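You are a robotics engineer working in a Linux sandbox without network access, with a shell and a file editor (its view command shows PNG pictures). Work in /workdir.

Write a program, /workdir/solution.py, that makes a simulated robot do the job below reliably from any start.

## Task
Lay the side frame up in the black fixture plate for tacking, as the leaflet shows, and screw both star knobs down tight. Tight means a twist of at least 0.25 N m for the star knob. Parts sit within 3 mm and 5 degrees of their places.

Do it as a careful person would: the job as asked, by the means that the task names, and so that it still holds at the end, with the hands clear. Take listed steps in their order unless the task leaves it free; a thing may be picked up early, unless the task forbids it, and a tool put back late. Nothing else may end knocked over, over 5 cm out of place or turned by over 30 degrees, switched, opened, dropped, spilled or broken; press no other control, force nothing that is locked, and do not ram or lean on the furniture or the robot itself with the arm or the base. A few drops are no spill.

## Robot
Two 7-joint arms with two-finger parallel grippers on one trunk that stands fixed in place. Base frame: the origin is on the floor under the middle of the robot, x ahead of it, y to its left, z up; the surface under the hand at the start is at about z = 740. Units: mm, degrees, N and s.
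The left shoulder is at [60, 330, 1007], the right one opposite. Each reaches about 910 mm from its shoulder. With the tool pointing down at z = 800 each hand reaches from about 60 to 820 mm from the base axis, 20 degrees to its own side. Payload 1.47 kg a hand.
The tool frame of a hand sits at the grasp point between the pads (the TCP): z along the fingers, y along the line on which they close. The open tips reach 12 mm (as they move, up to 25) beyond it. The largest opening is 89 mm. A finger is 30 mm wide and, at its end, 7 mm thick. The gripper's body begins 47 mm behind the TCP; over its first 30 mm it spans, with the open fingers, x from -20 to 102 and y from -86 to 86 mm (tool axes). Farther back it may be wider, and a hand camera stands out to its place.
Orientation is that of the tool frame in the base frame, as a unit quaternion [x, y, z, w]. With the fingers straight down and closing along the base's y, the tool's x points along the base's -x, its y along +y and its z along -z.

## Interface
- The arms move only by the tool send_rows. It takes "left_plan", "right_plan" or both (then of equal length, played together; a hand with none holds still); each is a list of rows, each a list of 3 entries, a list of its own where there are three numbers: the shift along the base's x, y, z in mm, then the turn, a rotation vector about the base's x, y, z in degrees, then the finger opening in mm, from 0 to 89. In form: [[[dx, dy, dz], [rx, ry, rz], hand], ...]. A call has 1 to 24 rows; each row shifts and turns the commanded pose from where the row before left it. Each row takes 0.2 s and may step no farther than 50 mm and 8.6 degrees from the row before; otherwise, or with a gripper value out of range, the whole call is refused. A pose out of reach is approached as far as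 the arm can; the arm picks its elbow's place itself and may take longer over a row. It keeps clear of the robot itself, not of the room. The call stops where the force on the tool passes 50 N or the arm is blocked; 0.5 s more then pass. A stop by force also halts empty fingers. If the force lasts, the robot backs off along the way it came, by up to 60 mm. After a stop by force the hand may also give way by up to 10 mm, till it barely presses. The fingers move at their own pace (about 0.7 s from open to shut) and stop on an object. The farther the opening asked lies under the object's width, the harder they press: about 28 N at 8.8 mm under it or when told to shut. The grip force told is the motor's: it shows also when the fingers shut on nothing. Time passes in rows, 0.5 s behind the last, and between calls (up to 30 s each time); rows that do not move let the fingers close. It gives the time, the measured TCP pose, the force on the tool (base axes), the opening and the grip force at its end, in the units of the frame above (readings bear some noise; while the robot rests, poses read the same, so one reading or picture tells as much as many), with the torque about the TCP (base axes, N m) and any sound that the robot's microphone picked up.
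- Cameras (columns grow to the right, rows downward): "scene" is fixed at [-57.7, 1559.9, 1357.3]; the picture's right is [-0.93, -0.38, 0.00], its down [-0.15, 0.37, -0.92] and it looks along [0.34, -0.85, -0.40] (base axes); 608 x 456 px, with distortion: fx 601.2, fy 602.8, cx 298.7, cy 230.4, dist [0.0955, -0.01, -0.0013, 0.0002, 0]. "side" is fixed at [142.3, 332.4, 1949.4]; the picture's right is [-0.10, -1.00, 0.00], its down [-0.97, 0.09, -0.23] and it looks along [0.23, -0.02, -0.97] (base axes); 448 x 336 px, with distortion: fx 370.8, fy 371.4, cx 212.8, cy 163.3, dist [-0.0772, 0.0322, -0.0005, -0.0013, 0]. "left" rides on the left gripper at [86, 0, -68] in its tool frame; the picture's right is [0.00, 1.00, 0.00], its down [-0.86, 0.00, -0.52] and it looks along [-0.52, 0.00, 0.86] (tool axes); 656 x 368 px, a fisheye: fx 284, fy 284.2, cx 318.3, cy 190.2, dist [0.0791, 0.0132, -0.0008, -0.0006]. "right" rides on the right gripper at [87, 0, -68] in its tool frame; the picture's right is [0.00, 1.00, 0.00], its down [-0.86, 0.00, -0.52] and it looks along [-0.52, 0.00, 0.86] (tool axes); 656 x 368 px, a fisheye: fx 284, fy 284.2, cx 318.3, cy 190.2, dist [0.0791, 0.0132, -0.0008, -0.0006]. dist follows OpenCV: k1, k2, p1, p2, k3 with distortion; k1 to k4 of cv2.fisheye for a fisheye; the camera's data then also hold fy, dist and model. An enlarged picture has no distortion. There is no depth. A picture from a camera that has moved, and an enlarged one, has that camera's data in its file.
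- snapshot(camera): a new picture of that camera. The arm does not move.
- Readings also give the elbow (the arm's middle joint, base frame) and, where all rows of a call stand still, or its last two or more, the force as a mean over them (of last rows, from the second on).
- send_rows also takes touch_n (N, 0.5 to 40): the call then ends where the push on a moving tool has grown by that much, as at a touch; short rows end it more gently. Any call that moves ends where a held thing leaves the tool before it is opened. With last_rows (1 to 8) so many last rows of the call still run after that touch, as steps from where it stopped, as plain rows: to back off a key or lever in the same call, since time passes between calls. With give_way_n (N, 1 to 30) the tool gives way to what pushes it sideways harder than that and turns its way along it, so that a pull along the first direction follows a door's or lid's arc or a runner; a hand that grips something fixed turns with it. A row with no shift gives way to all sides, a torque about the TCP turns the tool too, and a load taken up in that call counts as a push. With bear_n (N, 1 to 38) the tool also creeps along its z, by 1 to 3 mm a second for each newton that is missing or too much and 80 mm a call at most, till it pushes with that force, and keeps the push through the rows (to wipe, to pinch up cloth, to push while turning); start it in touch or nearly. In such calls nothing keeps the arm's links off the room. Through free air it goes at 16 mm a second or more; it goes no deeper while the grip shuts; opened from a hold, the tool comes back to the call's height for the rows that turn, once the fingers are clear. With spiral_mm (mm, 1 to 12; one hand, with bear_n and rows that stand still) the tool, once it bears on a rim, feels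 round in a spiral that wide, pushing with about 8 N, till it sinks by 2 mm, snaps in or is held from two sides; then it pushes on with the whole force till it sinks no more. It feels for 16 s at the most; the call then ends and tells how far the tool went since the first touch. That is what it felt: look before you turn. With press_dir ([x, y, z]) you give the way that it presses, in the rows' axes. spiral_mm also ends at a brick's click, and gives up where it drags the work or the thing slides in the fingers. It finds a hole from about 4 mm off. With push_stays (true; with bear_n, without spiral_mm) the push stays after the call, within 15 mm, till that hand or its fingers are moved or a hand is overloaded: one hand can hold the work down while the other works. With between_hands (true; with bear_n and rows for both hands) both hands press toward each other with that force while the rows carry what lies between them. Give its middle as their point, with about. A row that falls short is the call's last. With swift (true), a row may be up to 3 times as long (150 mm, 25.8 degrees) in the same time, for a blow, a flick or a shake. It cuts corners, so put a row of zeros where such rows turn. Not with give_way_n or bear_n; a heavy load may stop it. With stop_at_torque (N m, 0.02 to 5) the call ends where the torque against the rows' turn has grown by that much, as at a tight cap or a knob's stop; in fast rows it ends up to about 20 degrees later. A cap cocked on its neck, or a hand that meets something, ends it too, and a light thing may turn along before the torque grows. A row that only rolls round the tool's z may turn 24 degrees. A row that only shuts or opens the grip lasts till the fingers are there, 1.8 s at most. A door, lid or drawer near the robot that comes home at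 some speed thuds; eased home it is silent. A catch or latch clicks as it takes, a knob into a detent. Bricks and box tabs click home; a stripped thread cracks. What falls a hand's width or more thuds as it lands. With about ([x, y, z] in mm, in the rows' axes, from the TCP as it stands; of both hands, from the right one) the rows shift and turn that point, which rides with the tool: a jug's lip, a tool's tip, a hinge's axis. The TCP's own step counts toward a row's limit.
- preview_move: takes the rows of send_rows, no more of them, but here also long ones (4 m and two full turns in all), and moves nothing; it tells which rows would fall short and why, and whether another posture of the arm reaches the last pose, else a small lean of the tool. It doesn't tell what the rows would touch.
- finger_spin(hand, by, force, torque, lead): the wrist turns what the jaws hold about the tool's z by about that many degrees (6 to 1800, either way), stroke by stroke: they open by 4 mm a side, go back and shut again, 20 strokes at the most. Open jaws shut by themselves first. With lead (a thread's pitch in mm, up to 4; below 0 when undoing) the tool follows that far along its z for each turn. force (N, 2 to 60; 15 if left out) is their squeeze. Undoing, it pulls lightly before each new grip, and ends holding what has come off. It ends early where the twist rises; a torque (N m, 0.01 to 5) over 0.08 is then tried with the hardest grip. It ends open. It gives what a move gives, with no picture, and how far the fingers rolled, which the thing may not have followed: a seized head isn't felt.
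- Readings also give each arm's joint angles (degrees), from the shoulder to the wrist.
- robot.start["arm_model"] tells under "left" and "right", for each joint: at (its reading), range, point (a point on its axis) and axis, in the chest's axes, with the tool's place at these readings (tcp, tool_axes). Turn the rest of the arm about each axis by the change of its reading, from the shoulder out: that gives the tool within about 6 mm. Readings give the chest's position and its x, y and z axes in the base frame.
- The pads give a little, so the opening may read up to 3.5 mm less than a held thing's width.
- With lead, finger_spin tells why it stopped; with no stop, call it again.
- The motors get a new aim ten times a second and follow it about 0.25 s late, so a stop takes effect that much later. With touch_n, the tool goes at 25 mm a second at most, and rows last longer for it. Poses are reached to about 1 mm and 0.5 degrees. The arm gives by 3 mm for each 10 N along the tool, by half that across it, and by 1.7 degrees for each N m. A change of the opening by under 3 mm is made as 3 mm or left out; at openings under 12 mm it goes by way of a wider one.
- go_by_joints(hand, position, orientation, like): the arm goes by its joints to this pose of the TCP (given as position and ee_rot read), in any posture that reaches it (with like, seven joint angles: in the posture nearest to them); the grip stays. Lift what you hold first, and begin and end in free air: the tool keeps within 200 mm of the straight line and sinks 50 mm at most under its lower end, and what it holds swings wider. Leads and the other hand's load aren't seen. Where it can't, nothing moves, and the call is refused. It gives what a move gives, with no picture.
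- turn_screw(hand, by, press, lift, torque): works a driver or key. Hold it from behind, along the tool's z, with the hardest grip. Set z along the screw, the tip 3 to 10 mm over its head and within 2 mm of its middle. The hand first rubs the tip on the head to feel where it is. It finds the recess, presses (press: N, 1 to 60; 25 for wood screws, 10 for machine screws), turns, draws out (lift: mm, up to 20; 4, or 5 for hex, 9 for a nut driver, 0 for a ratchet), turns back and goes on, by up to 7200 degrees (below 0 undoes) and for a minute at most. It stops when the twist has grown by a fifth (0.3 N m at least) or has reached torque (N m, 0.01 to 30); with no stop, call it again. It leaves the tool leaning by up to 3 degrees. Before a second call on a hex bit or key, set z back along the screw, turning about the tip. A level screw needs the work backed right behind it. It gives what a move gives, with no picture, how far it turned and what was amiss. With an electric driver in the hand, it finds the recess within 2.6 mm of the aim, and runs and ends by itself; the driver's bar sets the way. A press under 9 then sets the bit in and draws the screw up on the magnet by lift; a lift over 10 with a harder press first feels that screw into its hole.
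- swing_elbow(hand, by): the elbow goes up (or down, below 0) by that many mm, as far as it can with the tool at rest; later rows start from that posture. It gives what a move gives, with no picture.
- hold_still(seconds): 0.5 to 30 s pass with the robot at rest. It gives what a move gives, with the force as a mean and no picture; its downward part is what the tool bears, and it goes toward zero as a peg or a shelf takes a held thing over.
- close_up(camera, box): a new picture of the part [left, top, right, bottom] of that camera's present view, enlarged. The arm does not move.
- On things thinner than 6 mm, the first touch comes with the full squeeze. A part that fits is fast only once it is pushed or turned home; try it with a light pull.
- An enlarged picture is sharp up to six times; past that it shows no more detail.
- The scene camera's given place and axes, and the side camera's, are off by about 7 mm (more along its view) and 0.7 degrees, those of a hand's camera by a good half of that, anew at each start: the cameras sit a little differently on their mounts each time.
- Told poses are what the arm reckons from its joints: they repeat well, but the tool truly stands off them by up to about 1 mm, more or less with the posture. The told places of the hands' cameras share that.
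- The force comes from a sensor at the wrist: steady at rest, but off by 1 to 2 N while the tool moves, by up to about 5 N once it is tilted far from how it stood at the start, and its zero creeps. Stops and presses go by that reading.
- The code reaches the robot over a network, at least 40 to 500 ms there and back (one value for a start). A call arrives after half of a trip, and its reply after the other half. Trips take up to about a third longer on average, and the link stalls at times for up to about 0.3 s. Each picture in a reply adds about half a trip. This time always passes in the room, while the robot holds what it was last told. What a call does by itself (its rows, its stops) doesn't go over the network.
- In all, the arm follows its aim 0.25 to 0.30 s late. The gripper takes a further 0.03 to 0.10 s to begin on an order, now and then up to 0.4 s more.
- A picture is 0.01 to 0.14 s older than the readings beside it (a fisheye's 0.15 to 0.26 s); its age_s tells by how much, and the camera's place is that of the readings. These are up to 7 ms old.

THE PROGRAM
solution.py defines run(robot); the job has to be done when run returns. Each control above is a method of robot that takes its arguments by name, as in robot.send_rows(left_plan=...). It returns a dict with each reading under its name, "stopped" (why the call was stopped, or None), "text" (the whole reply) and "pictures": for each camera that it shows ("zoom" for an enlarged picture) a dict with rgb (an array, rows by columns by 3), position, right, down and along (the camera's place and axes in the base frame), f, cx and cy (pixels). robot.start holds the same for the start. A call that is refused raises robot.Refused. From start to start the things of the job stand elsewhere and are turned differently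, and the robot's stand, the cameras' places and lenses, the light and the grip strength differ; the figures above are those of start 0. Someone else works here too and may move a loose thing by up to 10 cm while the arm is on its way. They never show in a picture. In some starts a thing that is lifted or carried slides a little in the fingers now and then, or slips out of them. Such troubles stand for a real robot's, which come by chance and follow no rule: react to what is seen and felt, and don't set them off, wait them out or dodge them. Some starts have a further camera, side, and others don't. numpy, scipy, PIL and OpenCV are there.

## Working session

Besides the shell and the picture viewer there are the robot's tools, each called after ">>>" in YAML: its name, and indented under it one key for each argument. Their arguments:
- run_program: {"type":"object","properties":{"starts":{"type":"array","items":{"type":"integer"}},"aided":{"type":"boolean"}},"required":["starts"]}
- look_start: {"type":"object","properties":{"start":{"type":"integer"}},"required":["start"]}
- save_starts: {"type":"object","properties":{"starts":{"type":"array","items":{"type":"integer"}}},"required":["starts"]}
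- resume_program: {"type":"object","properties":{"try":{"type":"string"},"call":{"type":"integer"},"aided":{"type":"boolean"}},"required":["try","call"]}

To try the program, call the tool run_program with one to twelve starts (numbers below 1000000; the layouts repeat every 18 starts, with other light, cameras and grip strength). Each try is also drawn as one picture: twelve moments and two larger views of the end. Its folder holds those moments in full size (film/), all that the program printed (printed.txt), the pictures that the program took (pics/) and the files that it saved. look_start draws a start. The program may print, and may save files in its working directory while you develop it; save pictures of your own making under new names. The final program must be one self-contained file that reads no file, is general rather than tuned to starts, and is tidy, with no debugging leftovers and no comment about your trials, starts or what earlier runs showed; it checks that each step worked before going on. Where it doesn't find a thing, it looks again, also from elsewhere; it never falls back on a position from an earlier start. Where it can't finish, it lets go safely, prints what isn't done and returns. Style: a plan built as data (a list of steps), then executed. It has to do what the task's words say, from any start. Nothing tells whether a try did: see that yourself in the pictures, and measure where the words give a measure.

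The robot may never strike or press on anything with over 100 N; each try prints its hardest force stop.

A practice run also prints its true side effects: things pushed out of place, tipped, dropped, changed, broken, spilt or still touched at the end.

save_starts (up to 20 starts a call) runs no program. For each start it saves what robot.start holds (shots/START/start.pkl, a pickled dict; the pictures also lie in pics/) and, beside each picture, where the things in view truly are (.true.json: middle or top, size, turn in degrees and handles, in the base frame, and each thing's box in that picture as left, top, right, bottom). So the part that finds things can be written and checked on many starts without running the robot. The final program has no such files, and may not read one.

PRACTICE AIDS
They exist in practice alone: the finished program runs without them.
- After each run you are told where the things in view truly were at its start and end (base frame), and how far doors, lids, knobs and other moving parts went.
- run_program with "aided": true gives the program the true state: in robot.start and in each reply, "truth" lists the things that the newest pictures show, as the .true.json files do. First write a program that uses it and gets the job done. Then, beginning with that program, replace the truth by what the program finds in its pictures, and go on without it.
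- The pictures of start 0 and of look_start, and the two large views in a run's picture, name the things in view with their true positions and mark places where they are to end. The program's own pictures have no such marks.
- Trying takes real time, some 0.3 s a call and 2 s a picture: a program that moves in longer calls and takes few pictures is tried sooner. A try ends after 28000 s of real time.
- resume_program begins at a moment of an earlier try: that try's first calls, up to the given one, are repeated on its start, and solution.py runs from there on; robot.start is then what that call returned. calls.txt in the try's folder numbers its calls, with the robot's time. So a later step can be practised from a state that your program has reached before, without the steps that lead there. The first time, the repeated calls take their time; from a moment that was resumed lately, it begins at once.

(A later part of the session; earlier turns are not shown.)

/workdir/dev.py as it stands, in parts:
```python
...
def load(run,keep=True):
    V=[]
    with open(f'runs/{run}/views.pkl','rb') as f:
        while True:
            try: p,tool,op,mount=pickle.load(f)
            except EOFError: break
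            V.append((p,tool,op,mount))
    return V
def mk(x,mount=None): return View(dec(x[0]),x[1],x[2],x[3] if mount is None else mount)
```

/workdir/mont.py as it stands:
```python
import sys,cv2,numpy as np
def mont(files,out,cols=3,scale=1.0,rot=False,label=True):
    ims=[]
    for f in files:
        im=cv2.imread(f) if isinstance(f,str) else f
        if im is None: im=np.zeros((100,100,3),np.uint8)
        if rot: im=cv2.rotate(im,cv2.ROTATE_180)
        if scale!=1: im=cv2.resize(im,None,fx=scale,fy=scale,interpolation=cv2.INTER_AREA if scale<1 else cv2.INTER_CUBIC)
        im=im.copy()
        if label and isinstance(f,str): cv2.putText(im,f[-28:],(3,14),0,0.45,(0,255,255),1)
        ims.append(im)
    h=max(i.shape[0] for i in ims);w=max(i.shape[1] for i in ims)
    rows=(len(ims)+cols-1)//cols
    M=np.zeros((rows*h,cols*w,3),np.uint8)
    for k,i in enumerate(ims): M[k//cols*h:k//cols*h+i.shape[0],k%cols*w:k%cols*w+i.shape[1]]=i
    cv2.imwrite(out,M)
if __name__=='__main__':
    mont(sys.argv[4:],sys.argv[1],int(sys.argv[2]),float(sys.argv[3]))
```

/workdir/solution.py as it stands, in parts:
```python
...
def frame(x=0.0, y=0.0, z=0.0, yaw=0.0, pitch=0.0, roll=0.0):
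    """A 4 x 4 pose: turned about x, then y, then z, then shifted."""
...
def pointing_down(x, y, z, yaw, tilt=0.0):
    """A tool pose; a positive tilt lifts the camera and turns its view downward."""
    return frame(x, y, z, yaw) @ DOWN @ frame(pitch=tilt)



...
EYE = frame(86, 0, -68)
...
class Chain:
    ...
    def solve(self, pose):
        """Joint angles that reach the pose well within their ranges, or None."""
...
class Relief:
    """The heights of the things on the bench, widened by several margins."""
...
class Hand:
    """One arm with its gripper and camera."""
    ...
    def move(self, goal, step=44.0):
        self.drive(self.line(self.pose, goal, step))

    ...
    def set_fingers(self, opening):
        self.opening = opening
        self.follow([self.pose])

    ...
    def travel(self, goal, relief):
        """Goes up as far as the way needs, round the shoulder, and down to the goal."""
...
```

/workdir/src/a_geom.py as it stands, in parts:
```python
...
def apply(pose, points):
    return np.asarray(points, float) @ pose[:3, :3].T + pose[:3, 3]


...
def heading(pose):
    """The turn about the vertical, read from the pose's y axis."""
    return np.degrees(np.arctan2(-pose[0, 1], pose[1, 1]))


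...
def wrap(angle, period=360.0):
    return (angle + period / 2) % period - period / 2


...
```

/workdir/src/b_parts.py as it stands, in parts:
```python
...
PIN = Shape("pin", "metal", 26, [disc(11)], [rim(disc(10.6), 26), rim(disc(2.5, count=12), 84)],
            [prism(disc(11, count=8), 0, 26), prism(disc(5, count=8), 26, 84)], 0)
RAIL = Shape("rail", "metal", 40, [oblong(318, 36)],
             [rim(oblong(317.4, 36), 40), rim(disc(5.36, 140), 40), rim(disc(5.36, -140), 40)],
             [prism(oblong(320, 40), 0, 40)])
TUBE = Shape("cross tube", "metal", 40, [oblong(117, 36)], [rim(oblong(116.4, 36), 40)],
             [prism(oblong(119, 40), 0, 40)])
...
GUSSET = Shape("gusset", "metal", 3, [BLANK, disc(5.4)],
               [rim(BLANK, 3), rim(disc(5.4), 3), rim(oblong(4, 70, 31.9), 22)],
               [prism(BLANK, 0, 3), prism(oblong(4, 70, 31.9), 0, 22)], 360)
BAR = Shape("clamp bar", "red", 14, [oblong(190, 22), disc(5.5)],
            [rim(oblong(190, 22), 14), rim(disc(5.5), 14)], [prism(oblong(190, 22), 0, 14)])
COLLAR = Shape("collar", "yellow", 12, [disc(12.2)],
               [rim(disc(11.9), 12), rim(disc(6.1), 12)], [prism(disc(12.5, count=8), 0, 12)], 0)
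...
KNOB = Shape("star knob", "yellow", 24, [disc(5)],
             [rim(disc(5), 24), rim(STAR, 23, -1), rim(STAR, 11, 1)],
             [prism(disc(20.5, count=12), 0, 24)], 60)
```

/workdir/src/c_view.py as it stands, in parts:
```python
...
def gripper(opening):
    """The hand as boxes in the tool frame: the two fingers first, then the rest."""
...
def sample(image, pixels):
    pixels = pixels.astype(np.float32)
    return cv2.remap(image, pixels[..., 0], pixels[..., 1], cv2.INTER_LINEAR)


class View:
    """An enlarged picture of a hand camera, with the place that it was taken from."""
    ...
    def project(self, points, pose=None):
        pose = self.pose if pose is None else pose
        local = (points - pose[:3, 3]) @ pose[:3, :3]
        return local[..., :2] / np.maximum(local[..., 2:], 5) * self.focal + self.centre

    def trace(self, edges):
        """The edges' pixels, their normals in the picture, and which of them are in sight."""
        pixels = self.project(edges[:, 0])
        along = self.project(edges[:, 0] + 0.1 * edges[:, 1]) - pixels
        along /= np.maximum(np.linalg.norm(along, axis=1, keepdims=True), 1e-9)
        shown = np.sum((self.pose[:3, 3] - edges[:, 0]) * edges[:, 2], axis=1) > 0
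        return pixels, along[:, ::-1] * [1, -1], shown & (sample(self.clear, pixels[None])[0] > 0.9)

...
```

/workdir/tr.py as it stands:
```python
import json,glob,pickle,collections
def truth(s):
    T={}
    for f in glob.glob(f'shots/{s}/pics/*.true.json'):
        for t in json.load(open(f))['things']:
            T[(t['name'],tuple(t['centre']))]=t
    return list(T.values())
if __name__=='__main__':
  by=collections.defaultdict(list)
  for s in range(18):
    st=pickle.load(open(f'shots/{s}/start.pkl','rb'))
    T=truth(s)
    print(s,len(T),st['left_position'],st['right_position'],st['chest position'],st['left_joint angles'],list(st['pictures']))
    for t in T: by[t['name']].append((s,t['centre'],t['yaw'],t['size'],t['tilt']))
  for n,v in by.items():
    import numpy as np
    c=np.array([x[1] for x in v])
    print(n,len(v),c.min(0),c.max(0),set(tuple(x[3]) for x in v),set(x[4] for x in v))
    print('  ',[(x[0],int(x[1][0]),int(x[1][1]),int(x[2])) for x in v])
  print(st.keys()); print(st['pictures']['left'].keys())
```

```bash
cd /workdir && cat > seg.sh <<'E'
#!/bin/bash
# seg.sh run from to : trace lines between call numbers
awk -F'[][|]' -v a=$2 -v b=$3 '$3>=a && $3<=b' runs/$1/trace.txt | grep -v "SPY" | sed 's/  */ /g; s/stopped in row//; s/(left hand)://; s/the force on the tool changed.*/TOUCH/; s/the torque grew.*/TORQUE/' | cut -c1-${4:-150}
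E
chmod +x seg.sh; ./seg.sh 013_start3 379 429; ./seg.sh 013_start3 524 541
```

```text
[670|379] VIEW 88
[670|379] FIT check BAR view 88 d [-0.19 -0.22 0. 0. 0. 0.21] sup [0.72 1. ]
[670|379] STEP clamp bar at (0, -62) on the plate
[670|379] CHOOSE left direct 54.6 pick [562.8 30. 767.6 -2.5 0. ] 28 put [519.9 187.1 840.6 179.9 0. ] 33
[676|380] . l [565. 43.9 903.2 17.4 31.1] J [ 16 49 11 58 12 98 -139] F [0.5 0.1 0. ] M -0.01 gap 88.7 
[676|381] VIEW 89
[676|381] FIT refit BAR view 89 d [ 0.32 0.93 0. 0. 0. -0.11] sup [0.87 1. ]
[676|381] CHOOSE left direct 73.2 pick [583.2 29.9 767.6 -2.6 0. ] 28 put [499.9 187.2 840.6 179.9 0. ] 33
[680|382] . l [583.2 29.5 853.2 -2.6 0.1] J [ 24 32 8 92 -5 56 -150] F [ 0.6 0.3 -0.1] M 0.01 gap 88.7 
[680|383] VIEW 90
[680|383] FIT refit BAR view 90 d [-0.77 -0.73 0. 0. 0. -0. ] sup [0.84 0.8 ]
[681|384] . l [582.4 28.6 853.5 -2.6 0.1] J [ 24 32 8 92 -5 56 -150] F [ 0.5 0.2 -0.2] M 0.01 gap 88.7 
[682|385] . l [582.5 28.8 853.5 -2.6 0.1] J [ 24 32 8 92 -5 56 -150] F [ 0.4 0.2 -0.1] M 0.01 gap 28.1 
[688|386] . l [582.7 27.9 775.5 -2.7 0.7] J [ 24 39 7 95 -7 46 -148] F [0.4 0. 0.1] M 0.02 gap 28.1  22  TOUCH
[688|386] RECOVER the fingers met something on their way to the clamp bar
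[690|387] . l [581.9 29.2 806.1 -2.6 0.6] J [ 23 36 8 95 -7 50 -148] F [ 0.4 0. -0.2] M 0.01 gap 28.1 
[690|387] STEP clamp bar at (0, -62) on the plate
[690|387] CHOOSE left direct 73.2 pick [582.4 29.2 767.6 -2.6 0. ] 28 put [499.9 187.2 840.6 179.9 0. ] 33
[692|388] . l [565.1 42.9 904.2 17.6 30.9] J [ 15 48 12 58 11 97 -139] F [0.6 0.2 0.2] M -0.01 gap 28.1 
[694|389] . l [564.9 42.8 903.8 17.6 30.9] J [ 15 48 12 58 11 97 -139] F [0.5 0.1 0.1] M -0.01 gap 88.4 
[694|390] VIEW 91
[694|390] FIT refit BAR view 91 d [ 0.75 0.5 0. 0. 0. -0.14] sup [0.92 1. ]
[694|390] CHOOSE left direct 73.2 pick [583.1 29.6 767.6 -2.8 0. ] 28 put [499.9 187.2 840.6 179.9 0. ] 33
[697|391] . l [582.6 30.1 852.5 -2.7 0.3] J [ 21 33 10 92 -7 56 -149] F [ 0.6 0.3 -0.1] M 0.01 gap 88.4 
[697|392] VIEW 92
[697|392] FIT refit BAR view 92 d [-0.9 -0.28 -0. 0. 0. 0.14] sup [0.8 0.8]
[699|393] . l [582.2 29.1 853.8 -2.7 0.3] J [ 22 32 10 92 -7 57 -149] F [ 0.3 0.3 -0.1] M 0.01 gap 88.4 
[701|394] . l [582.3 29.3 853.7 -2.7 0.3] J [ 22 32 10 92 -7 57 -149] F [ 0.3 0.3 -0.2] M 0.01 gap 28.4 
[706|395] . l [583.1 28.1 775.3 -2.7 0.3] J [ 23 39 8 94 -7 47 -148] F [0.4 0.1 0.4] M 0.01 gap 28.4  22  TOUCH
[706|395] RECOVER the fingers met something on their way to the clamp bar
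[708|396] . l [582.5 29.9 805.9 -2.6 0.3] J [ 22 36 9 94 -7 50 -149] F [ 0.6 0.2 -0.2] M 0.01 gap 28.4 
[708|396] STEP clamp bar at (0, -62) on the plate
[708|396] CHOOSE left direct 73.2 pick [582.2 29.5 767.6 -2.6 0. ] 28 put [499.9 187.2 840.6 179.9 0. ] 33
[711|397] . l [563.9 42.7 903.9 16.9 31. ] J [ 15 49 13 58 11 98 -138] F [ 0.3 -0.1 0.3] M -0.02 gap 28.4 
[712|398] . l [563.9 42.7 903.7 16.9 31. ] J [ 15 49 13 58 11 98 -138] F [0.4 0.1 0.1] M 0.0 gap 88.7 
[712|399] VIEW 93
[712|399] FIT refit BAR view 93 d [ 0.53 0.41 0. 0. 0. -0.05] sup [0.92 1. ]
[712|399] CHOOSE left direct 73.2 pick [582.8 29.8 767.6 -2.7 0. ] 28 put [499.9 187.2 840.6 179.9 0. ] 33
[715|400] . l [582.8 29.9 853.1 -2.2 0.3] J [ 22 32 10 92 -6 56 -149] F [ 0.4 0.2 -0.1] M 0.0 gap 88.7 
[715|401] VIEW 94
[715|401] FIT refit BAR view 94 d [-0. -0.39 0. 0. 0. 0.04] sup [0.87 0.81]
[717|402] . l [583.5 29.4 853.3 -2.9 0.2] J [ 22 33 10 92 -6 56 -149] F [ 0.3 0.4 -0.2] M 0.01 gap 88.7 
[718|403] . l [583.5 29.4 853.5 -2.9 0.2] J [ 22 32 10 92 -6 56 -149] F [ 0.4 0.4 -0.3] M 0.01 gap 28.1 
[724|404] . l [583.5 28.6 774.9 -2.9 0.2] J [ 22 40 9 94 -8 47 -148] F [ 0.4 0.3 -0.2] M 0.0 gap 27.5  22  TOUCH
[724|404] RECOVER the fingers met something on their way to the clamp bar
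[725|405] . l [582.5 29.8 815.5 -2.9 0.2] J [ 21 36 10 94 -8 52 -148] F [ 0.3 0.2 -0.4] M 0.0 gap 27.5 
[725|405] STEP clamp bar at (0, -62) on the plate
[725|405] CHOOSE left direct 73.2 pick [582.7 29.5 767.6 -2.6 0. ] 28 put [499.9 187.2 840.6 179.9 0. ] 33
[728|406] . l [565.5 43.5 904.4 17.5 30.8] J [ 14 49 14 58 10 98 -138] F [0.2 0.1 0.2] M 0.0 gap 27.5 
[729|407] . l [565.5 43.6 904.1 17.3 30.9] J [ 14 49 14 58 10 98 -138] F [0.2 0. 0.1] M 0.0 gap 88.7 
[729|408] VIEW 95
[729|408] FIT refit BAR view 95 d [ 0.3 0.29 0. 0. 0. -0.08] sup [0.91 1. ]
[729|408] CHOOSE left direct 73.2 pick [583.1 29.7 767.6 -2.7 0. ] 28 put [499.9 187.2 840.6 179.9 0. ] 33
[732|409] . l [582.8 29.3 853.4 -2.6 0.4] J [ 19 33 13 92 -8 56 -148] F [ 0.3 0.4 -0.3] M 0.01 gap 88.7 
[732|410] VIEW 96
[732|410] FIT refit BAR view 96 d [-0.63 -0.38 0. 0. 0. 0.16] sup [0.84 0.8 ]
[734|411] . l [582.5 29.2 852.3 -2.5 0.2] J [ 20 33 13 92 -8 56 -147] F [ 0.2 0.4 -0.2] M 0.01 gap 88.7 
[735|412] . l [582.5 29.2 852.4 -2.5 0.2] J [ 20 33 13 92 -8 56 -147] F [ 0.2 0.4 -0.2] M 0.01 gap 27.5 
[741|413] . l [583.1 27.8 770.1 -2.5 0.6] J [ 22 40 10 94 -10 46 -146] F [ 0.2 -1.3 5.3] M 0.04 gap 27.5 
[742|414] . l [582.9 27.7 770.1 -2.6 0.4] J [ 22 40 10 94 -10 47 -146] F [-0.1 -2.5 7.1] M 0.06 gap 27.5 
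[743|415] . l [582.4 27.1 769.6 -2.6 0.2] J [ 22 40 10 94 -9 47 -147] F [ 0.1 -3.4 6.4] M 0.03 gap 27.5 
[744|416] . l [582.8 27. 769.6 -2.6 0.3] J [ 22 40 10 94 -9 46 -147] F [ 0.5 -2.7 4.4] M 0.02 gap 27.5 
[745|417] . l [582.9 28.4 769.9 -2.4 0.1] J [ 21 40 10 94 -9 46 -147] F [-0.4 -3.5 11.1] M 0.03 gap 21.9 
[745|418] VIEW 97
[752|419] . l [520.9 161.1 886.9 140.1 0.6] J [ 26 9 -6 120 1 50 -20] F [ 0.2 0.3 -1.8] M 0.01 gap 21.9 
[754|420] . l [499.3 187.3 900.9 179.5 0.3] J [ 26 3 -8 125 1 52 17] F [ 0.3 0.3 -1.7] M 0.01 gap 21.9 
[756|421] . l [ 499.1 185.8 883.6 -180. 0.3] J [ 26 5 -8 126 1 49 18] F [ 0.4 0.3 -1.7] M 0.01 gap 21.9 
[757|422] . l [ 499.6 186.9 882.5 -180. 0.3] J [ 26 5 -8 126 1 49 18] F [ 0.4 0.4 -1.8] M 0.01 gap 21.9 
[757|423] VIEW 98
[763|424] . l [ 499. 186.9 842.6 -180. 0.2] J [ 31 9 -13 128 3 43 16] F [0.1 0.2 0.6] M 0.02 gap 21.9  22  TOUCH
[763|424] LOWER clamp bar True off [ 0.34 0.06 -0.19 -0.11 0.11 0.15] F [0.1 0.2 0.6]
[764|425] . l [ 499. 186.9 842.6 -180. 0.2] J [ 31 9 -13 128 3 43 16] F [0.3 0.2 0.1] M 0.02 gap 32.5 
[765|426] . l [ 499.5 186.7 875.8 -180. 0.2] J [ 31 6 -13 127 2 48 17] F [ 0.3 0.2 -0.3] M 0.01 gap 32.5 
[767|427] . l [543.7 187.6 972.2 180. 20. ] J [ 31 -6 -12 129 -12 38 26] F [ 0.3 0.4 -0.5] M 0.0 gap 32.5 
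[769|428] . l [543.6 187.5 971.7 180. 19.9] J [ 31 -6 -12 129 -12 38 26] F [ 0.2 0.3 -0.4] M 0.0 gap 88.7 
[769|429] VIEW 99
[769|429] FIT check BAR view 99 d [-0.06 -0.3 0. 0. 0. 0.16] sup [0.8 1. ]
[769|429] STEP collar at (0, 62) on the plate
[769|429] CHOOSE left direct 1.7 pick [ 341.6 342.7 767.4 -165. 0. ] 36 put [555.3 311. 854.4 179.9 0. ] 36
[943|524] . l [555.2 310.4 873.8 -59.6 0.1] J [ 12 12 -10 119 3 50 120] F [0.1 0. 0.1] M 0.01 gap 52.4 
[944|525] . l [554.5 310.9 873.8 -59.6 0.1] J [ 12 11 -10 119 3 50 120] F [1.3 0.3 0.1] M 0.01 gap 38.1 
[947|526] . l [554.6 310.5 873. 60.3 0.1] J [ -9 11 12 120 -3 49 -115] F [ 0.2 -0.3 0. ] M 0.05 gap 37.6 
[948|527] . l [554.5 310.7 872.8 60.1 0.1] J [ -9 11 12 120 -3 49 -115] F [0.3 0.1 0. ] M 0.01 gap 52.4 
[951|528] . l [554.3 310.8 872.5 -59.5 0.4] J [ 12 11 -10 120 2 49 121] F [0.2 0.3 0. ] M 0.02 gap 52.4 
[952|529] . l [554.9 311. 872.6 -59.8 0.2] J [ 12 12 -10 119 3 50 120] F [0.5 0.3 0. ] M 0.01 gap 52.4 
[954|530] . l [554.8 310.9 872.5 -59.7 0.3] J [ 12 12 -10 119 3 50 120] F [-0.1 -0.2 0.2] M 0.02 gap 38.1 
[957|531] . l [554.6 310.6 871.8 60.3 0.3] J [ -9 12 12 120 -3 49 -115] F [0.4 0. 0.2] M 0.0 gap 38.1 
[958|532] . l [554.8 310.5 872.6 60.4 0.3] J [ -9 11 12 120 -3 49 -115] F [0.3 0. 0. ] M 0.01 gap 52.4 
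[961|533] . l [554.8 310.5 872.9 -59.5 0.1] J [ 12 12 -10 119 3 50 121] F [0.5 0.1 0.2] M 0.0 gap 52.4 
[962|534] . l [554.9 310.5 872.9 -59.7 0.1] J [ 12 12 -10 119 3 50 120] F [0.6 0. 0.3] M 0.04 gap 38.1 
[968|535] . l [554.8 310.7 872.1 101.3 0. ] J [ -6 12 8 119 -2 49 -75] F [1.5 0.3 0.1] M -0.23 gap 37.6  21  TORQUE
[969|536] . l [554.8 310.8 872.2 100.6 0. ] J [ -6 12 8 119 -2 49 -76] F [ 1.2 -0.7 -0.1] M -0.34 gap 37.6  3  TORQUE
[969|536] SCREW 2120.1266549100083
[970|537] . l [554.8 310.8 872.3 101.3 0.2] J [ -6 12 8 119 -2 49 -75] F [ 0.2 -0.1 -0.1] M 0.0 gap 52.4 
[971|538] . l [554.7 311. 901.5 101.3 0.2] J [ -6 9 8 117 -2 54 -75] F [0.2 0.1 0. ] M 0.0 gap 52.4 
[973|539] . l [551.6 329.3 967.2 101.2 20.3] J [-14 3 6 115 23 63 -98] F [ 0.2 0. -0.2] M 0.0 gap 52.4 
[974|540] . l [551.6 329.3 967. 101.2 20.3] J [-14 3 6 115 22 63 -98] F [ 0.1 0.1 -0.2] M 0.0 gap 88.7 
[974|541] VIEW 114
[974|541] FIT check KNOB view 114 d [ -0.52 0.29 0. 0. 0. -20.32] sup [0.62 0.6 ]
[974|541] STEP star knob at (0, -62) on the plate
[974|541] CHOOSE left direct 0.7 pick [ 308.8 444.5 772.1 -169.7 0. ] 49.3 put [554.9 187. 881.1 -60.1 0. ] 49.3
```

```bash
cd /workdir && cat > t15.py <<'E'
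exec(open('dev.py').read())
def recs(run,name):
    F=[]
    with open(f'runs/{run}/{name}.pkl','rb') as f:
        while True:
            try: F.append(pickle.load(f))
            except EOFError: break
    return F
if __name__=='__main__':
  S={s.name:s for s in (PIN,RAIL,TUBE,GUSSET,BAR,COLLAR,KNOB)}
  for run in sys.argv[1:]:
    print(run)
    for tag,name,n,pose,held,tr in recs(run,'loads'):
        if isinstance(tr,dict): tr=tr.get('things',tr)
        sh=S[name]; P=pose@held
        mid=apply(P,[28.28,0,11] if sh is GUSSET else (sh.corners.min(0)+sh.corners.max(0))/2)
        if not tr: print(tag,name,n,None); continue
        t=min(tr,key=lambda t:np.linalg.norm(np.array(t['centre'])-mid))
        d=pose[:3,:3].T@(np.array(t['centre'])-mid)
        if np.linalg.norm(d)<30: print(tag,name[:6],n,np.round(d,1),'tilt',t['tilt'],'dyaw',round(wrap(t['yaw']-heading(P)-(45 if sh is GUSSET else 0),90),1) if sh.period>60 else '',end=' | ' if tag=='grasp' else '\n')
E
python3 t15.py 013_start0 013_start2 013_start3; python3 - <<'E'
import sys; sys.argv=['x']; __name__='x'
exec(open('/workdir/t15.py').read())
for tag,name,n,pose,held,tr in recs('013_start3','loads'):
    g=[t for t in tr if 'gusset' in t['name'] and abs(t['centre'][0]-616)<10 and abs(t['centre'][1]-131)<10]
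    if g: print(n,tag,name,g[0]['centre'],g[0]['yaw'])
V=load('013_start3')
cv2.imwrite('tmp/a.png',np.hstack([mk(V[n]).rgb.astype(np.uint8)[:,:,::-1] for n in (89,90,97)]))
E
```

```text
013_start0
grasp pin 18 [ 0.  -0.5 -0. ] tilt 0 dyaw  | over pin 19 [ 0.1 -0.4 -0.1] tilt 0 dyaw 
grasp pin 23 [ 0.  -0.1 -0. ] tilt 0 dyaw  | over pin 24 [ 0.9 -0.4 -0. ] tilt 0 dyaw 
grasp pin 28 [ 0.2 -0.1 -1. ] tilt 0 dyaw  | over pin 29 [ 0.2  0.3 -0.7] tilt 0 dyaw 
grasp pin 33 [ 0.6 -0.6  0.1] tilt 0 dyaw  | over pin 34 [ 0.4  0.3 -0.4] tilt 0 dyaw 
grasp rail 38 [0.4 0.1 0. ] tilt 0 dyaw 0.3 | over rail 39 [0.3 0.2 0.7] tilt 0 dyaw 0.0
grasp rail 43 [-0.   0.4  0. ] tilt 0 dyaw 0.6 | over rail 44 [-0.2  0.3 -0.3] tilt 0 dyaw 0.2
grasp cross  48 [ 0.6 -0.3  0. ] tilt 0 dyaw 0.5 | over cross  49 [ 0.6 -0.2 -0. ] tilt 0 dyaw -0.5
grasp cross  53 [ 0.6 -0.1  0. ] tilt 0 dyaw 0.0 | over cross  54 [ 1.   0.5 -0.3] tilt 0 dyaw 0.1
grasp cross  59 [ 0.2 -0.4 -0. ] tilt 0 dyaw 0.1 | over cross  60 [0.4 0.5 0.4] tilt 0 dyaw 0.1
grasp gusset 64 [0.1 0.2 0. ] tilt 0 dyaw 0.3 | over gusset 65 [-0.1  0.1 -0.4] tilt 0 dyaw -0.1
grasp gusset 69 [0.2 0.3 0. ] tilt 0 dyaw -0.1 | over gusset 70 [ 1.   0.  -0.5] tilt 0 dyaw 0.1
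grasp gusset 74 [0.5 0.2 0. ] tilt 0 dyaw 0.3 | over gusset 75 [-0.4 -0.2  0.2] tilt 0 dyaw -0.1
grasp gusset 79 [ 0.7  0.3 -0.3] tilt 0 dyaw -0.1 | over gusset 80 [ 0.8 -0.  -0.3] tilt 1 dyaw -0.2
grasp clamp  84 [ 0.3  0.2 -0. ] tilt 0 dyaw -0.3 | over clamp  85 [ 0.   0.4 -0.2] tilt 1 dyaw 0.0
grasp clamp  89 [ 0.8 -0.5 -0. ] tilt 0 dyaw 0.3 | over clamp  90 [-0.1 -0.3  0.1] tilt 0 dyaw -0.2
grasp collar 94 [-0.2 -0.5 -1. ] tilt 0 dyaw  | over collar 95 [-0.6 -0.3 -0.2] tilt 0 dyaw 
013_start2
grasp pin 18 [ 0.5 -0.4 -0. ] tilt 0 dyaw  | over pin 19 [ 0.  -0.7  0.5] tilt 0 dyaw 
grasp pin 23 [-0.1 -0.6 -0. ] tilt 0 dyaw  | over pin 24 [0.2 0.4 0.5] tilt 0 dyaw 
grasp pin 28 [ 0.4  0.5 -0. ] tilt 0 dyaw  | grasp pin 32 [-0.2  0.1 -0. ] tilt 0 dyaw  | over pin 33 [-0.  -0.1  0.3] tilt 0 dyaw 
grasp pin 37 [ 0.4 -0.2  0.1] tilt 0 dyaw  | 013_start3
grasp pin 18 [-1.1 -1.5 -0. ] tilt 1 dyaw  | over pin 19 [-1.3 -1.  -0.1] tilt 0 dyaw 
grasp pin 23 [-0.5 -2.4 -0.1] tilt 0 dyaw  | over pin 24 [-1.  -2.1  0.1] tilt 0 dyaw 
grasp pin 28 [-0.1 -2.  -0. ] tilt 0 dyaw  | over pin 29 [-0.3 -1.1  0.8] tilt 1 dyaw 
grasp pin 33 [ 0.1 -2.6  0. ] tilt 0 dyaw  | over pin 34 [-0.3 -1.   1. ] tilt 0 dyaw 
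grasp rail 40 [-1.4 -2.1 -0. ] tilt 0 dyaw 0.4 | over rail 41 [-2.  -0.7 -0.5] tilt 0 dyaw 0.2
grasp rail 45 [-0.7 -1.4  0. ] tilt 0 dyaw 0.2 | over rail 46 [-1.7 -0.3 -0.3] tilt 1 dyaw 0.0
grasp cross  50 [ 0.8 -0.9  0. ] tilt 0 dyaw -0.2 | over cross  51 [-0.2 -1.3  0.1] tilt 0 dyaw 0.2
grasp cross  55 [ 0.9 -1.1  0. ] tilt 0 dyaw 0.2 | over cross  56 [-0.5 -1.6 -0. ] tilt 0 dyaw 0.3
grasp cross  60 [ 0.8 -0.9  0. ] tilt 0 dyaw 0.2 | over cross  61 [-0.1 -1.8  0.4] tilt 0 dyaw 0.1
grasp gusset 65 [-0.3 -1.8 -0. ] tilt 0 dyaw 0.5 | over gusset 66 [ 0.5  1.6 -0.9] tilt 0 dyaw -0.2
grasp gusset 70 [-0.2 -0.8  0. ] tilt 0 dyaw 0.2 | over gusset 71 [ 1.7 -1.2 -1. ] tilt 0 dyaw 0.2
grasp gusset 76 [ 2.2  0.6 -0. ] tilt 0 dyaw 0.5 | over gusset 77 [ 1.4 -0.7 -0.5] tilt 0 dyaw 0.1
grasp gusset 81 [ 0.5 -1.  -0. ] tilt 0 dyaw 0.2 | over gusset 82 [-0.9 -1.5 -0.1] tilt 1 dyaw 0.2
grasp clamp  86 [-1.6 -1.  -0. ] tilt 0 dyaw 0.2 | over clamp  87 [-0.  -1.2  0.3] tilt 1 dyaw 0.0
grasp clamp  97 [-0.5  1.3 -0. ] tilt 0 dyaw 0.4 | over clamp  98 [ 0.8 -2.1 -0.2] tilt 0 dyaw -0.0
grasp collar 102 [-0.7 -0.5  0. ] tilt 0 dyaw  | over collar 103 [-0.1 -1.1  0.4] tilt 0 dyaw 
71 over gusset [615.0, 131.0, 847.0] -90.0
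76 grasp gusset [615.0, 130.0, 824.0] -90.0
77 over gusset [615.0, 130.0, 824.0] -90.0
81 grasp gusset [615.0, 130.0, 824.0] -90.0
82 over gusset [615.0, 130.0, 824.0] -90.0
86 grasp clamp bar [615.0, 130.0, 824.0] -90.0
87 over clamp bar [615.0, 130.0, 824.0] -90.0
97 grasp clamp bar [617.0, 133.0, 824.0] -96.0
98 over clamp bar [617.0, 133.0, 824.0] -96.0
102 grasp collar [617.0, 133.0, 824.0] -96.0
103 over collar [617.0, 133.0, 824.0] -96.0
107 grasp collar [617.0, 133.0, 824.0] -96.0
108 over collar [617.0, 133.0, 824.0] -96.0
112 grasp star knob [617.0, 133.0, 824.0] -96.0
113 over star knob [617.0, 133.0, 824.0] -96.0
117 grasp star knob [617.0, 133.0, 824.0] -96.0
118 over star knob [617.0, 133.0, 824.0] -96.0
```

View /workdir/tmp/a.png

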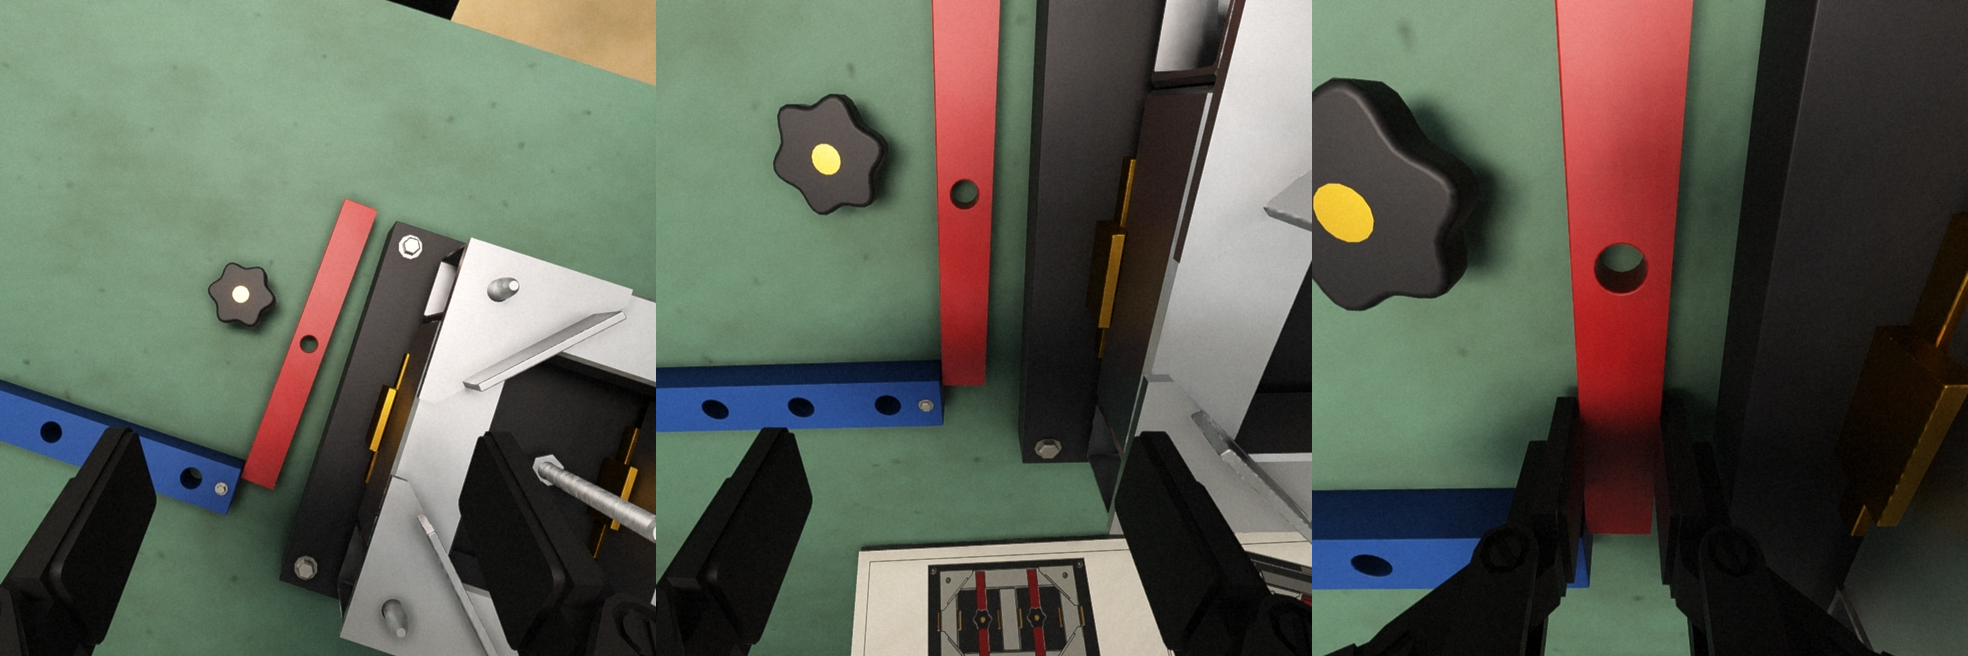

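```bash
cd /workdir && ./seg.sh 013_start2 103 120; ./seg.sh 013_start2 134 143 | head -12; grep File runs/013_start2/trace.txt
mkdir -p tmp && cat src/[a-y]_*.py > solution.py && cat >> solution.py <<'E'
import pickle
def run(robot):
    L,R=Hand(robot,'left'),Hand(robot,'right')
    relief=Relief([])
    out=[]
    L.travel(pointing_down(450,120,1080,-90),relief)
    # right camera looks along +y at the left fingers
    cam=np.eye(4); 
    goal=pointing_down(450,-170,1130,-90,-59)
    print(R.chain.solve(goal))
    goal=pointing_down(450,-200,1080,-90,-45)
    goal=pointing_down(450,-130,1060,90,-50)
    for g in (goal,):
        R.travel(pointing_down(450,-250,1100,90),relief)
        R.move(g)
    for op in (4,15,28,40,51,70,89):
        L.set_fingers(op)
        p=robot.close_up(camera='right',box=[144,0,512,368])['pictures']['zoom']
        out.append((p,R.pose,L.pose,L.gap))
    L.travel(pointing_down(450,120,1080,180),relief)
    for op in (15,51):
        L.set_fingers(op)
        p=robot.close_up(camera='right',box=[144,0,512,368])['pictures']['zoom']
        out.append((p,R.pose,L.pose,L.gap))
    pickle.dump(out,open('g.pkl','wb'))
E
python3 - <<'E'
exec(open('/workdir/dev.py').read())
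for yaw in (90,-90):
  for t in (-50,50):
    g=pointing_down(450,-130,1060,yaw,t); c=g@EYE@frame(pitch=-31)
    print(yaw,t,c[:3,3],c[:3,2],g[:3,2])
print(pointing_down(450,120,1080,-90)@EYE)
E
```

```text
[213|103] . l [565.9 41.8 802.2 135.1 0.1] J [ 39 33 -11 100 8 48 -20] F [0.3 0. 0.2] M 0.01 gap 10.0 
[213|104] VIEW 28
[215|105] . l [565.6 41.9 896.2 135.2 0.2] J [ 39 25 -12 96 6 59 -19] F [ 0. -0.3 0.2] M 0.0 gap 0.0  4  the held thing left the tool; the commanded p
[215|105] DRIVE the pin slipped out of the fingers goal [ 373.4 390.2 849.2 -180. 0. ] n 21 [-10.89 -18.13 0. 156.85 0. 41.28 -10.87]
[215|105] RECOVER the pin slipped out of the fingers
[217|106] . l [531.6 60.9 967.5 150.3 31. ] J [ 42 -3 -12 133 -2 19 1] F [ 0.2 -0.5 0.3] M 0.03 gap 0.0 
[219|107] . l [531.7 60.8 967.5 150.4 30.9] J [ 42 -3 -12 133 -2 19 1] F [ 0.2 -0.4 0.3] M 0.03 gap 88.7 
[219|108] VIEW 29
[219|108] FIND pin [(571.0, 43.0, -0.0)] [0.89, 0.12, 0.1, 0.09, 0.09, 0.06]
[219|108] STEP pin at (-80, 140) on the plate
[219|108] CHOOSE left direct 0.3 pick [570.7 42.6 802.8 120. 0. ] 21 put [373.7 390.2 809.8 165. 0. ] 21
[222|109] . l [551.8 76.3 869.6 119.9 31. ] J [ 33 12 -8 126 53 24 -81] F [ 0.1 -0.1 0.4] M 0.0 gap 88.7 
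[222|110] VIEW 30
[222|110] FIT refit PIN view 30 d [0.03 0.47 0. 0. 0. 0. ] sup [0.81 1. ]
[222|110] CHOOSE left direct 0.3 pick [570.7 43.1 802.8 120. 0. ] 21 put [373.7 390.2 809.8 165. 0. ] 21
[225|111] . l [570.7 43. 864.4 119.8 0.3] J [ 46 29 -19 97 11 56 -38] F [ 0.3 -0.1 0.2] M 0.01 gap 88.7 
[225|112] VIEW 31
[225|112] FIT refit PIN view 31 d [ 0.62 -1.18 0. 0. 0. 0. ] sup [0.64 1. ]
[227|113] . l [571. 42.1 864.1 119.9 0.3] J [ 45 29 -19 96 12 56 -38] F [0.3 0. 0. ] M 0.01 gap 88.7 
[229|114] . l [571. 42.2 864.1 119.9 0.3] J [ 45 29 -19 96 12 56 -38] F [0.3 0. 0.1] M 0.01 gap 20.7 
[233|115] . l [571.1 42.4 802.7 120.3 0.3] J [ 46 35 -19 98 14 49 -40] F [ 0. -0.5 0.7] M 0.01 gap 20.7 
[234|116] . l [571.8 41.2 803.4 120.3 0.4] J [ 46 35 -19 98 14 50 -39] F [-0.1 -0.4 0.4] M 0.0 gap 20.7 
[235|117] . l [571.5 42.1 803.2 119.8 0.5] J [ 46 35 -19 98 14 49 -40] F [ 0.1 -0.1 0.6] M 0.01 gap 20.7 
[236|118] . l [571.4 41.3 802.8 119.8 0.3] J [ 46 35 -19 98 14 49 -40] F [ 0.2 -0.3 0.4] M 0.0 gap 10.0 
[236|119] VIEW 32
[242|120] . l [373.6 390.5 849.5 164.9 0.2] J [ 25 -22 -38 156 -20 44 -11] F [ 0.1 -0.1 -0.4] M 0.0 gap 10.0 
[269|134] . l [ 608.6 -143.3 869.5 134.9 30.9] J [37 38 5 92 0 19 -6] F [ 0.3 -0.2 0.5] M 0.0 gap 88.4 
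[270|135] . l [ 608.5 -142.8 870.5 135. 30.9] J [36 38 5 92 0 19 -6] F [ 0. -0.4 0.3] M 0.02 gap 88.4 
[270|136] VIEW 35
[270|136] FIT refit PIN view 35 d [-1.44 0.27 0. 0. 0. 0. ] sup [0.81 1. ]
[270|136] CHOOSE left direct 5.1 pick [ 632.5 -168.3 805.9 135. 15. ] 21 put [371.9 112. 812.9 135. 15. ] 21
[272|137] . l [ 631.8 -167.9 866.4 135.2 15.1] J [40 56 2 54 -1 55 -4] F [ 0.2 -0.1 0.1] M 0.0 gap 88.4 
[272|138] VIEW 36
[272|138] FIT refit PIN view 36 d [ 0.24 -0.52 0. 0. 0. 0. ] sup [0.67 1. ]
[274|139] . l [ 632.8 -169.7 867.2 135.2 15.3] J [40 56 2 53 -1 56 -4] F [ 0.1 -0.2 0.2] M 0.01 gap 88.4 
[276|140] . l [ 633.1 -169.1 867.3 135. 14.8] J [40 57 3 52 -1 57 -4] F [-0.1 -0.1 0.4] M 0.0 gap 21.2 
[280|141] . l [ 632.5 -169.3 806.9 135.1 14.9] J [40 60 2 56 -2 49 -4] F [ 0.4 -0.2 0.5] M 0.0 gap 21.2 
[281|142] . l [ 632.7 -168.8 806.3 135.2 15.4] J [40 60 2 57 -2 48 -4] F [-0.1 -0.3 0.6] M 0.01 gap 21.2 
  File "solution.py", line 1318, in run
  File "solution.py", line 1240, in run
  File "solution.py", line 1218, in carry_out
  File "solution.py", line 1281, in g
  File "solution.py", line 1176, in attempt
  File "solution.py", line 1113, in put
  File "solution.py", line 701, in travel
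  File "solution.py", line 1265, in _d
  File "solution.py", line 645, in drive
  File "solution.py", line 631, in follow
90 -50 [ 450.   -237.37 1037.83] [ 0.    0.99 -0.16] [ 0.    0.77 -0.64]
90 50 [ 450.   -133.19 1169.59] [-0.   -0.33 -0.95] [-0.   -0.77 -0.64]
-90 -50 [ 450.    -22.63 1037.83] [ 0.   -0.99 -0.16] [ 0.   -0.77 -0.64]
-90 50 [ 450.   -126.81 1169.59] [-0.    0.33 -0.95] [-0.    0.77 -0.64]
[[  -0.    1.    0.  450.]
 [   1.    0.   -0.  206.]
 [  -0.    0.   -1. 1148.]
 [   0.    0.    0.    1.]]
```

```bash
cd /workdir && cat src/[a-y]_*.py > solution.py && cat >> solution.py <<'E'
import pickle
def run(robot):
    L,R=Hand(robot,'left'),Hand(robot,'right')
    relief=Relief([])
    out=[]
    R.move(pointing_down(430,-250,1100,30))
    R.move(pointing_down(450,-250,1100,90))
    R.move(pointing_down(450,-170,1080,90,-50))
    L.move(pointing_down(450,200,1050,-90))
    L.move(pointing_down(450,-10,1020,-90))
    for op in (4,15,28,40,51,70,89):
        L.set_fingers(op)
        p=robot.close_up(camera='right',box=[184,20,472,308])['pictures']['zoom']
        out.append((p,R.pose,L.pose,L.gap))
    L.move(pointing_down(450,30,1020,-179))
    for op in (15,51):
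        L.set_fingers(op)
        p=robot.close_up(camera='right',box=[184,20,472,308])['pictures']['zoom']
        out.append((p,R.pose,L.pose,L.gap))
    pickle.dump(out,open('g.pkl','wb'))
E
```

```text
(no output)
```

>>> run_program:
  starts: [0]
  aided: true

```text
start 0: the program crashed; ended at 5 s after 2 calls; force stops 0; side effects: none; picture: runs/014_start0/film.png
truly, at the start (base frame, mm): locating pin middle [652.0, -133.0, 782.0], turned 151.0 degrees; corner gusset middle [282.0, 575.0, 751.0], turned 131.0 degrees; locating pin middle [377.0, -133.0, 782.0], turned -85.0 degrees; corner gusset middle [406.0, 538.0, 751.0], turned -94.0 degrees; locating pin middle [643.0, 16.0, 782.0], turned 176.0 degrees; corner gusset middle [566.0, 553.0, 751.0], turned -90.0 degrees; locating pin middle [361.0, -89.0, 782.0], turned 118.0 degrees; corner gusset middle [299.0, 275.0, 751.0], turned 116.0 degrees; short cross tube middle [279.0, 55.0, 760.0], turned -24.0 degrees; short cross tube middle [317.0, -34.0, 760.0], turned 5.0 degrees; short cross tube middle [255.0, -172.0, 760.0], turned -69.0 degrees; drilled rail middle [389.0, 816.0, 760.0], turned 172.0 degrees; clamp bar middle [419.0, -4.0, 747.0], turned -95.0 degrees; thrust collar middle [457.0, 650.0, 746.0], turned 3.0 degrees; drilled rail middle [413.0, 728.0, 760.0], turned -1.0 degrees; clamp bar middle [473.0, -54.0, 747.0], turned -93.0 degrees
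truly, at the end (base frame, mm): locating pin middle [652.0, -133.0, 782.0], turned 151.0 degrees; corner gusset middle [282.0, 575.0, 751.0], turned 131.0 degrees; locating pin middle [377.0, -133.0, 782.0], turned -85.0 degrees; corner gusset middle [406.0, 538.0, 751.0], turned -94.0 degrees; locating pin middle [643.0, 16.0, 782.0], turned 176.0 degrees; corner gusset middle [566.0, 553.0, 751.0], turned -90.0 degrees; locating pin middle [361.0, -89.0, 782.0], turned 118.0 degrees; corner gusset middle [299.0, 275.0, 751.0], turned 116.0 degrees; short cross tube middle [279.0, 55.0, 760.0], turned -24.0 degrees; short cross tube middle [317.0, -34.0, 760.0], turned 5.0 degrees; short cross tube middle [255.0, -172.0, 760.0], turned -69.0 degrees; drilled rail middle [389.0, 816.0, 760.0], turned 172.0 degrees; clamp bar middle [419.0, -4.0, 747.0], turned -95.0 degrees; thrust collar middle [457.0, 650.0, 746.0], turned 3.0 degrees; drilled rail middle [413.0, 728.0, 760.0], turned -1.0 degrees; clamp bar middle [473.0, -54.0, 747.0], turned -93.0 degrees
Traceback (most recent call last):
  File "solution.py", line 1253, in run
    R.move(pointing_down(450,-250,1100,90))
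    ~~~~~~^^^^^^^^^^^^^^^^^^^^^^^^^^^^^^^^^
  File "solution.py", line 651, in move
    self.drive(self.line(self.pose, goal, step))
    ~~~~~~~~~~^^^^^^^^^^^^^^^^^^^^^^^^^^^^^^^^^^
  File "solution.py", line 648, in drive
    raise Trouble(f"the {self.side} hand did not get through: {stopped or 'out of reach'}")
<run_path>.Trouble: the right hand did not get through: out of reach
```

```bash
cd /workdir && cat > t16.py <<'E'
exec(open('dev.py').read())
out=pickle.load(open('runs/014_start0/g.pkl','rb'))
ims=[]
for k,(p,rp,lp,gap) in enumerate(out):
    v=View(p,rp,89,np.zeros(6))
    S=2.5
    a,z=np.meshgrid(np.arange(-100,100,1/S),np.arange(-110,35,1/S))
    pts=np.dstack([0*a,a,z]) if k<7 else np.dstack([a+15,0*a,z])
    im=sample(v.rgb,v.project(pts@lp[:3,:3].T+lp[:3,3]))
    im=(255*(im/255)**0.55).astype(np.uint8)[:,:,::-1].copy()
    for b in gripper(gap):
        q=b[:,[1,2]] if k<7 else b[:,[0,2]]-[15,0]
        lo,hi=((q.min(0)+[100,110])*S).astype(int),((q.max(0)+[100,110])*S).astype(int)
        cv2.rectangle(im,tuple(map(int,lo)),tuple(map(int,hi)),(0,255,255),1)
    cv2.putText(im,str(gap),(5,350),0,0.7,(0,0,255),2)
    ims.append(im)
cv2.imwrite('tmp/a.png',np.vstack([np.hstack(ims[i:i+3]) for i in (0,3,6)]))
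E
python3 t16.py
```

```text
Traceback (most recent call last):
  File "/workdir/t16.py", line 2, in <module>
    out=pickle.load(open('runs/014_start0/g.pkl','rb'))
                    ~~~~^^^^^^^^^^^^^^^^^^^^^^^^^^^^^^
FileNotFoundError: [Errno 2] No such file or directory: 'runs/014_start0/g.pkl'
```

View /workdir/tmp/a.png

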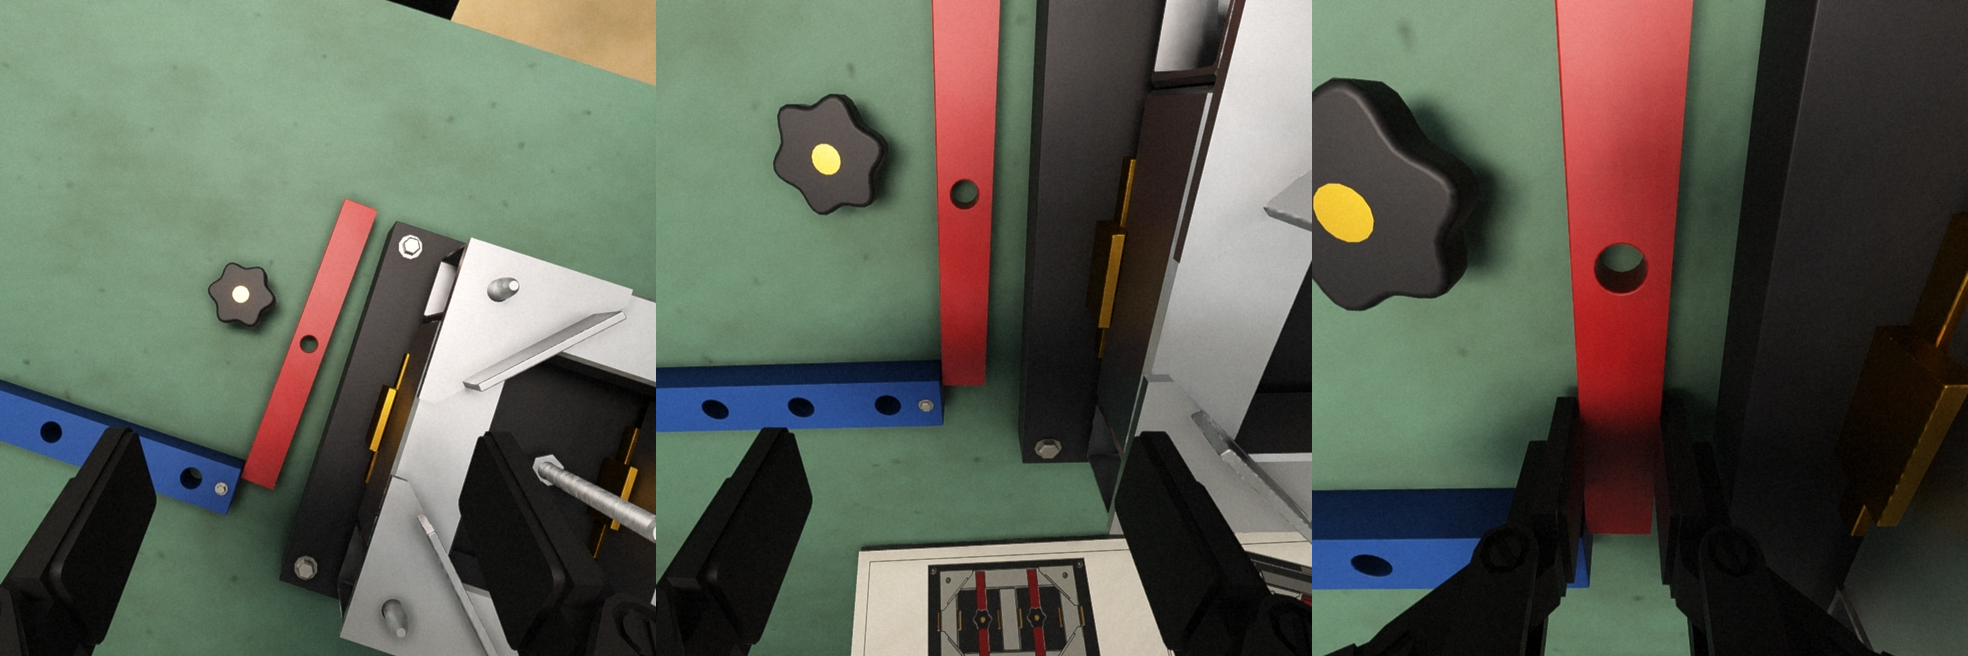

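```bash
cd /workdir && sed -i 's/    R.move(pointing_down(430,-250,1100,30))/    R.travel(pointing_down(450,-250,1100,180),relief)/; s/    R.move(pointing_down(450,-250,1100,90))/    R.travel(pointing_down(450,-250,1100,90),relief)/; s/    L.move(pointing_down(450,200,1050,-90))/    L.travel(pointing_down(450,200,1050,180),relief); L.move(pointing_down(450,200,1050,-90))/' solution.py && tail -22 solution.py | head -10
```

```text
        if step not in job.done:
            print(f"Not done: {step}")
import pickle
def run(robot):
    L,R=Hand(robot,'left'),Hand(robot,'right')
    relief=Relief([])
    out=[]
    R.travel(pointing_down(450,-250,1100,180),relief)
    R.travel(pointing_down(450,-250,1100,90),relief)
    R.move(pointing_down(450,-170,1080,90,-50))
```

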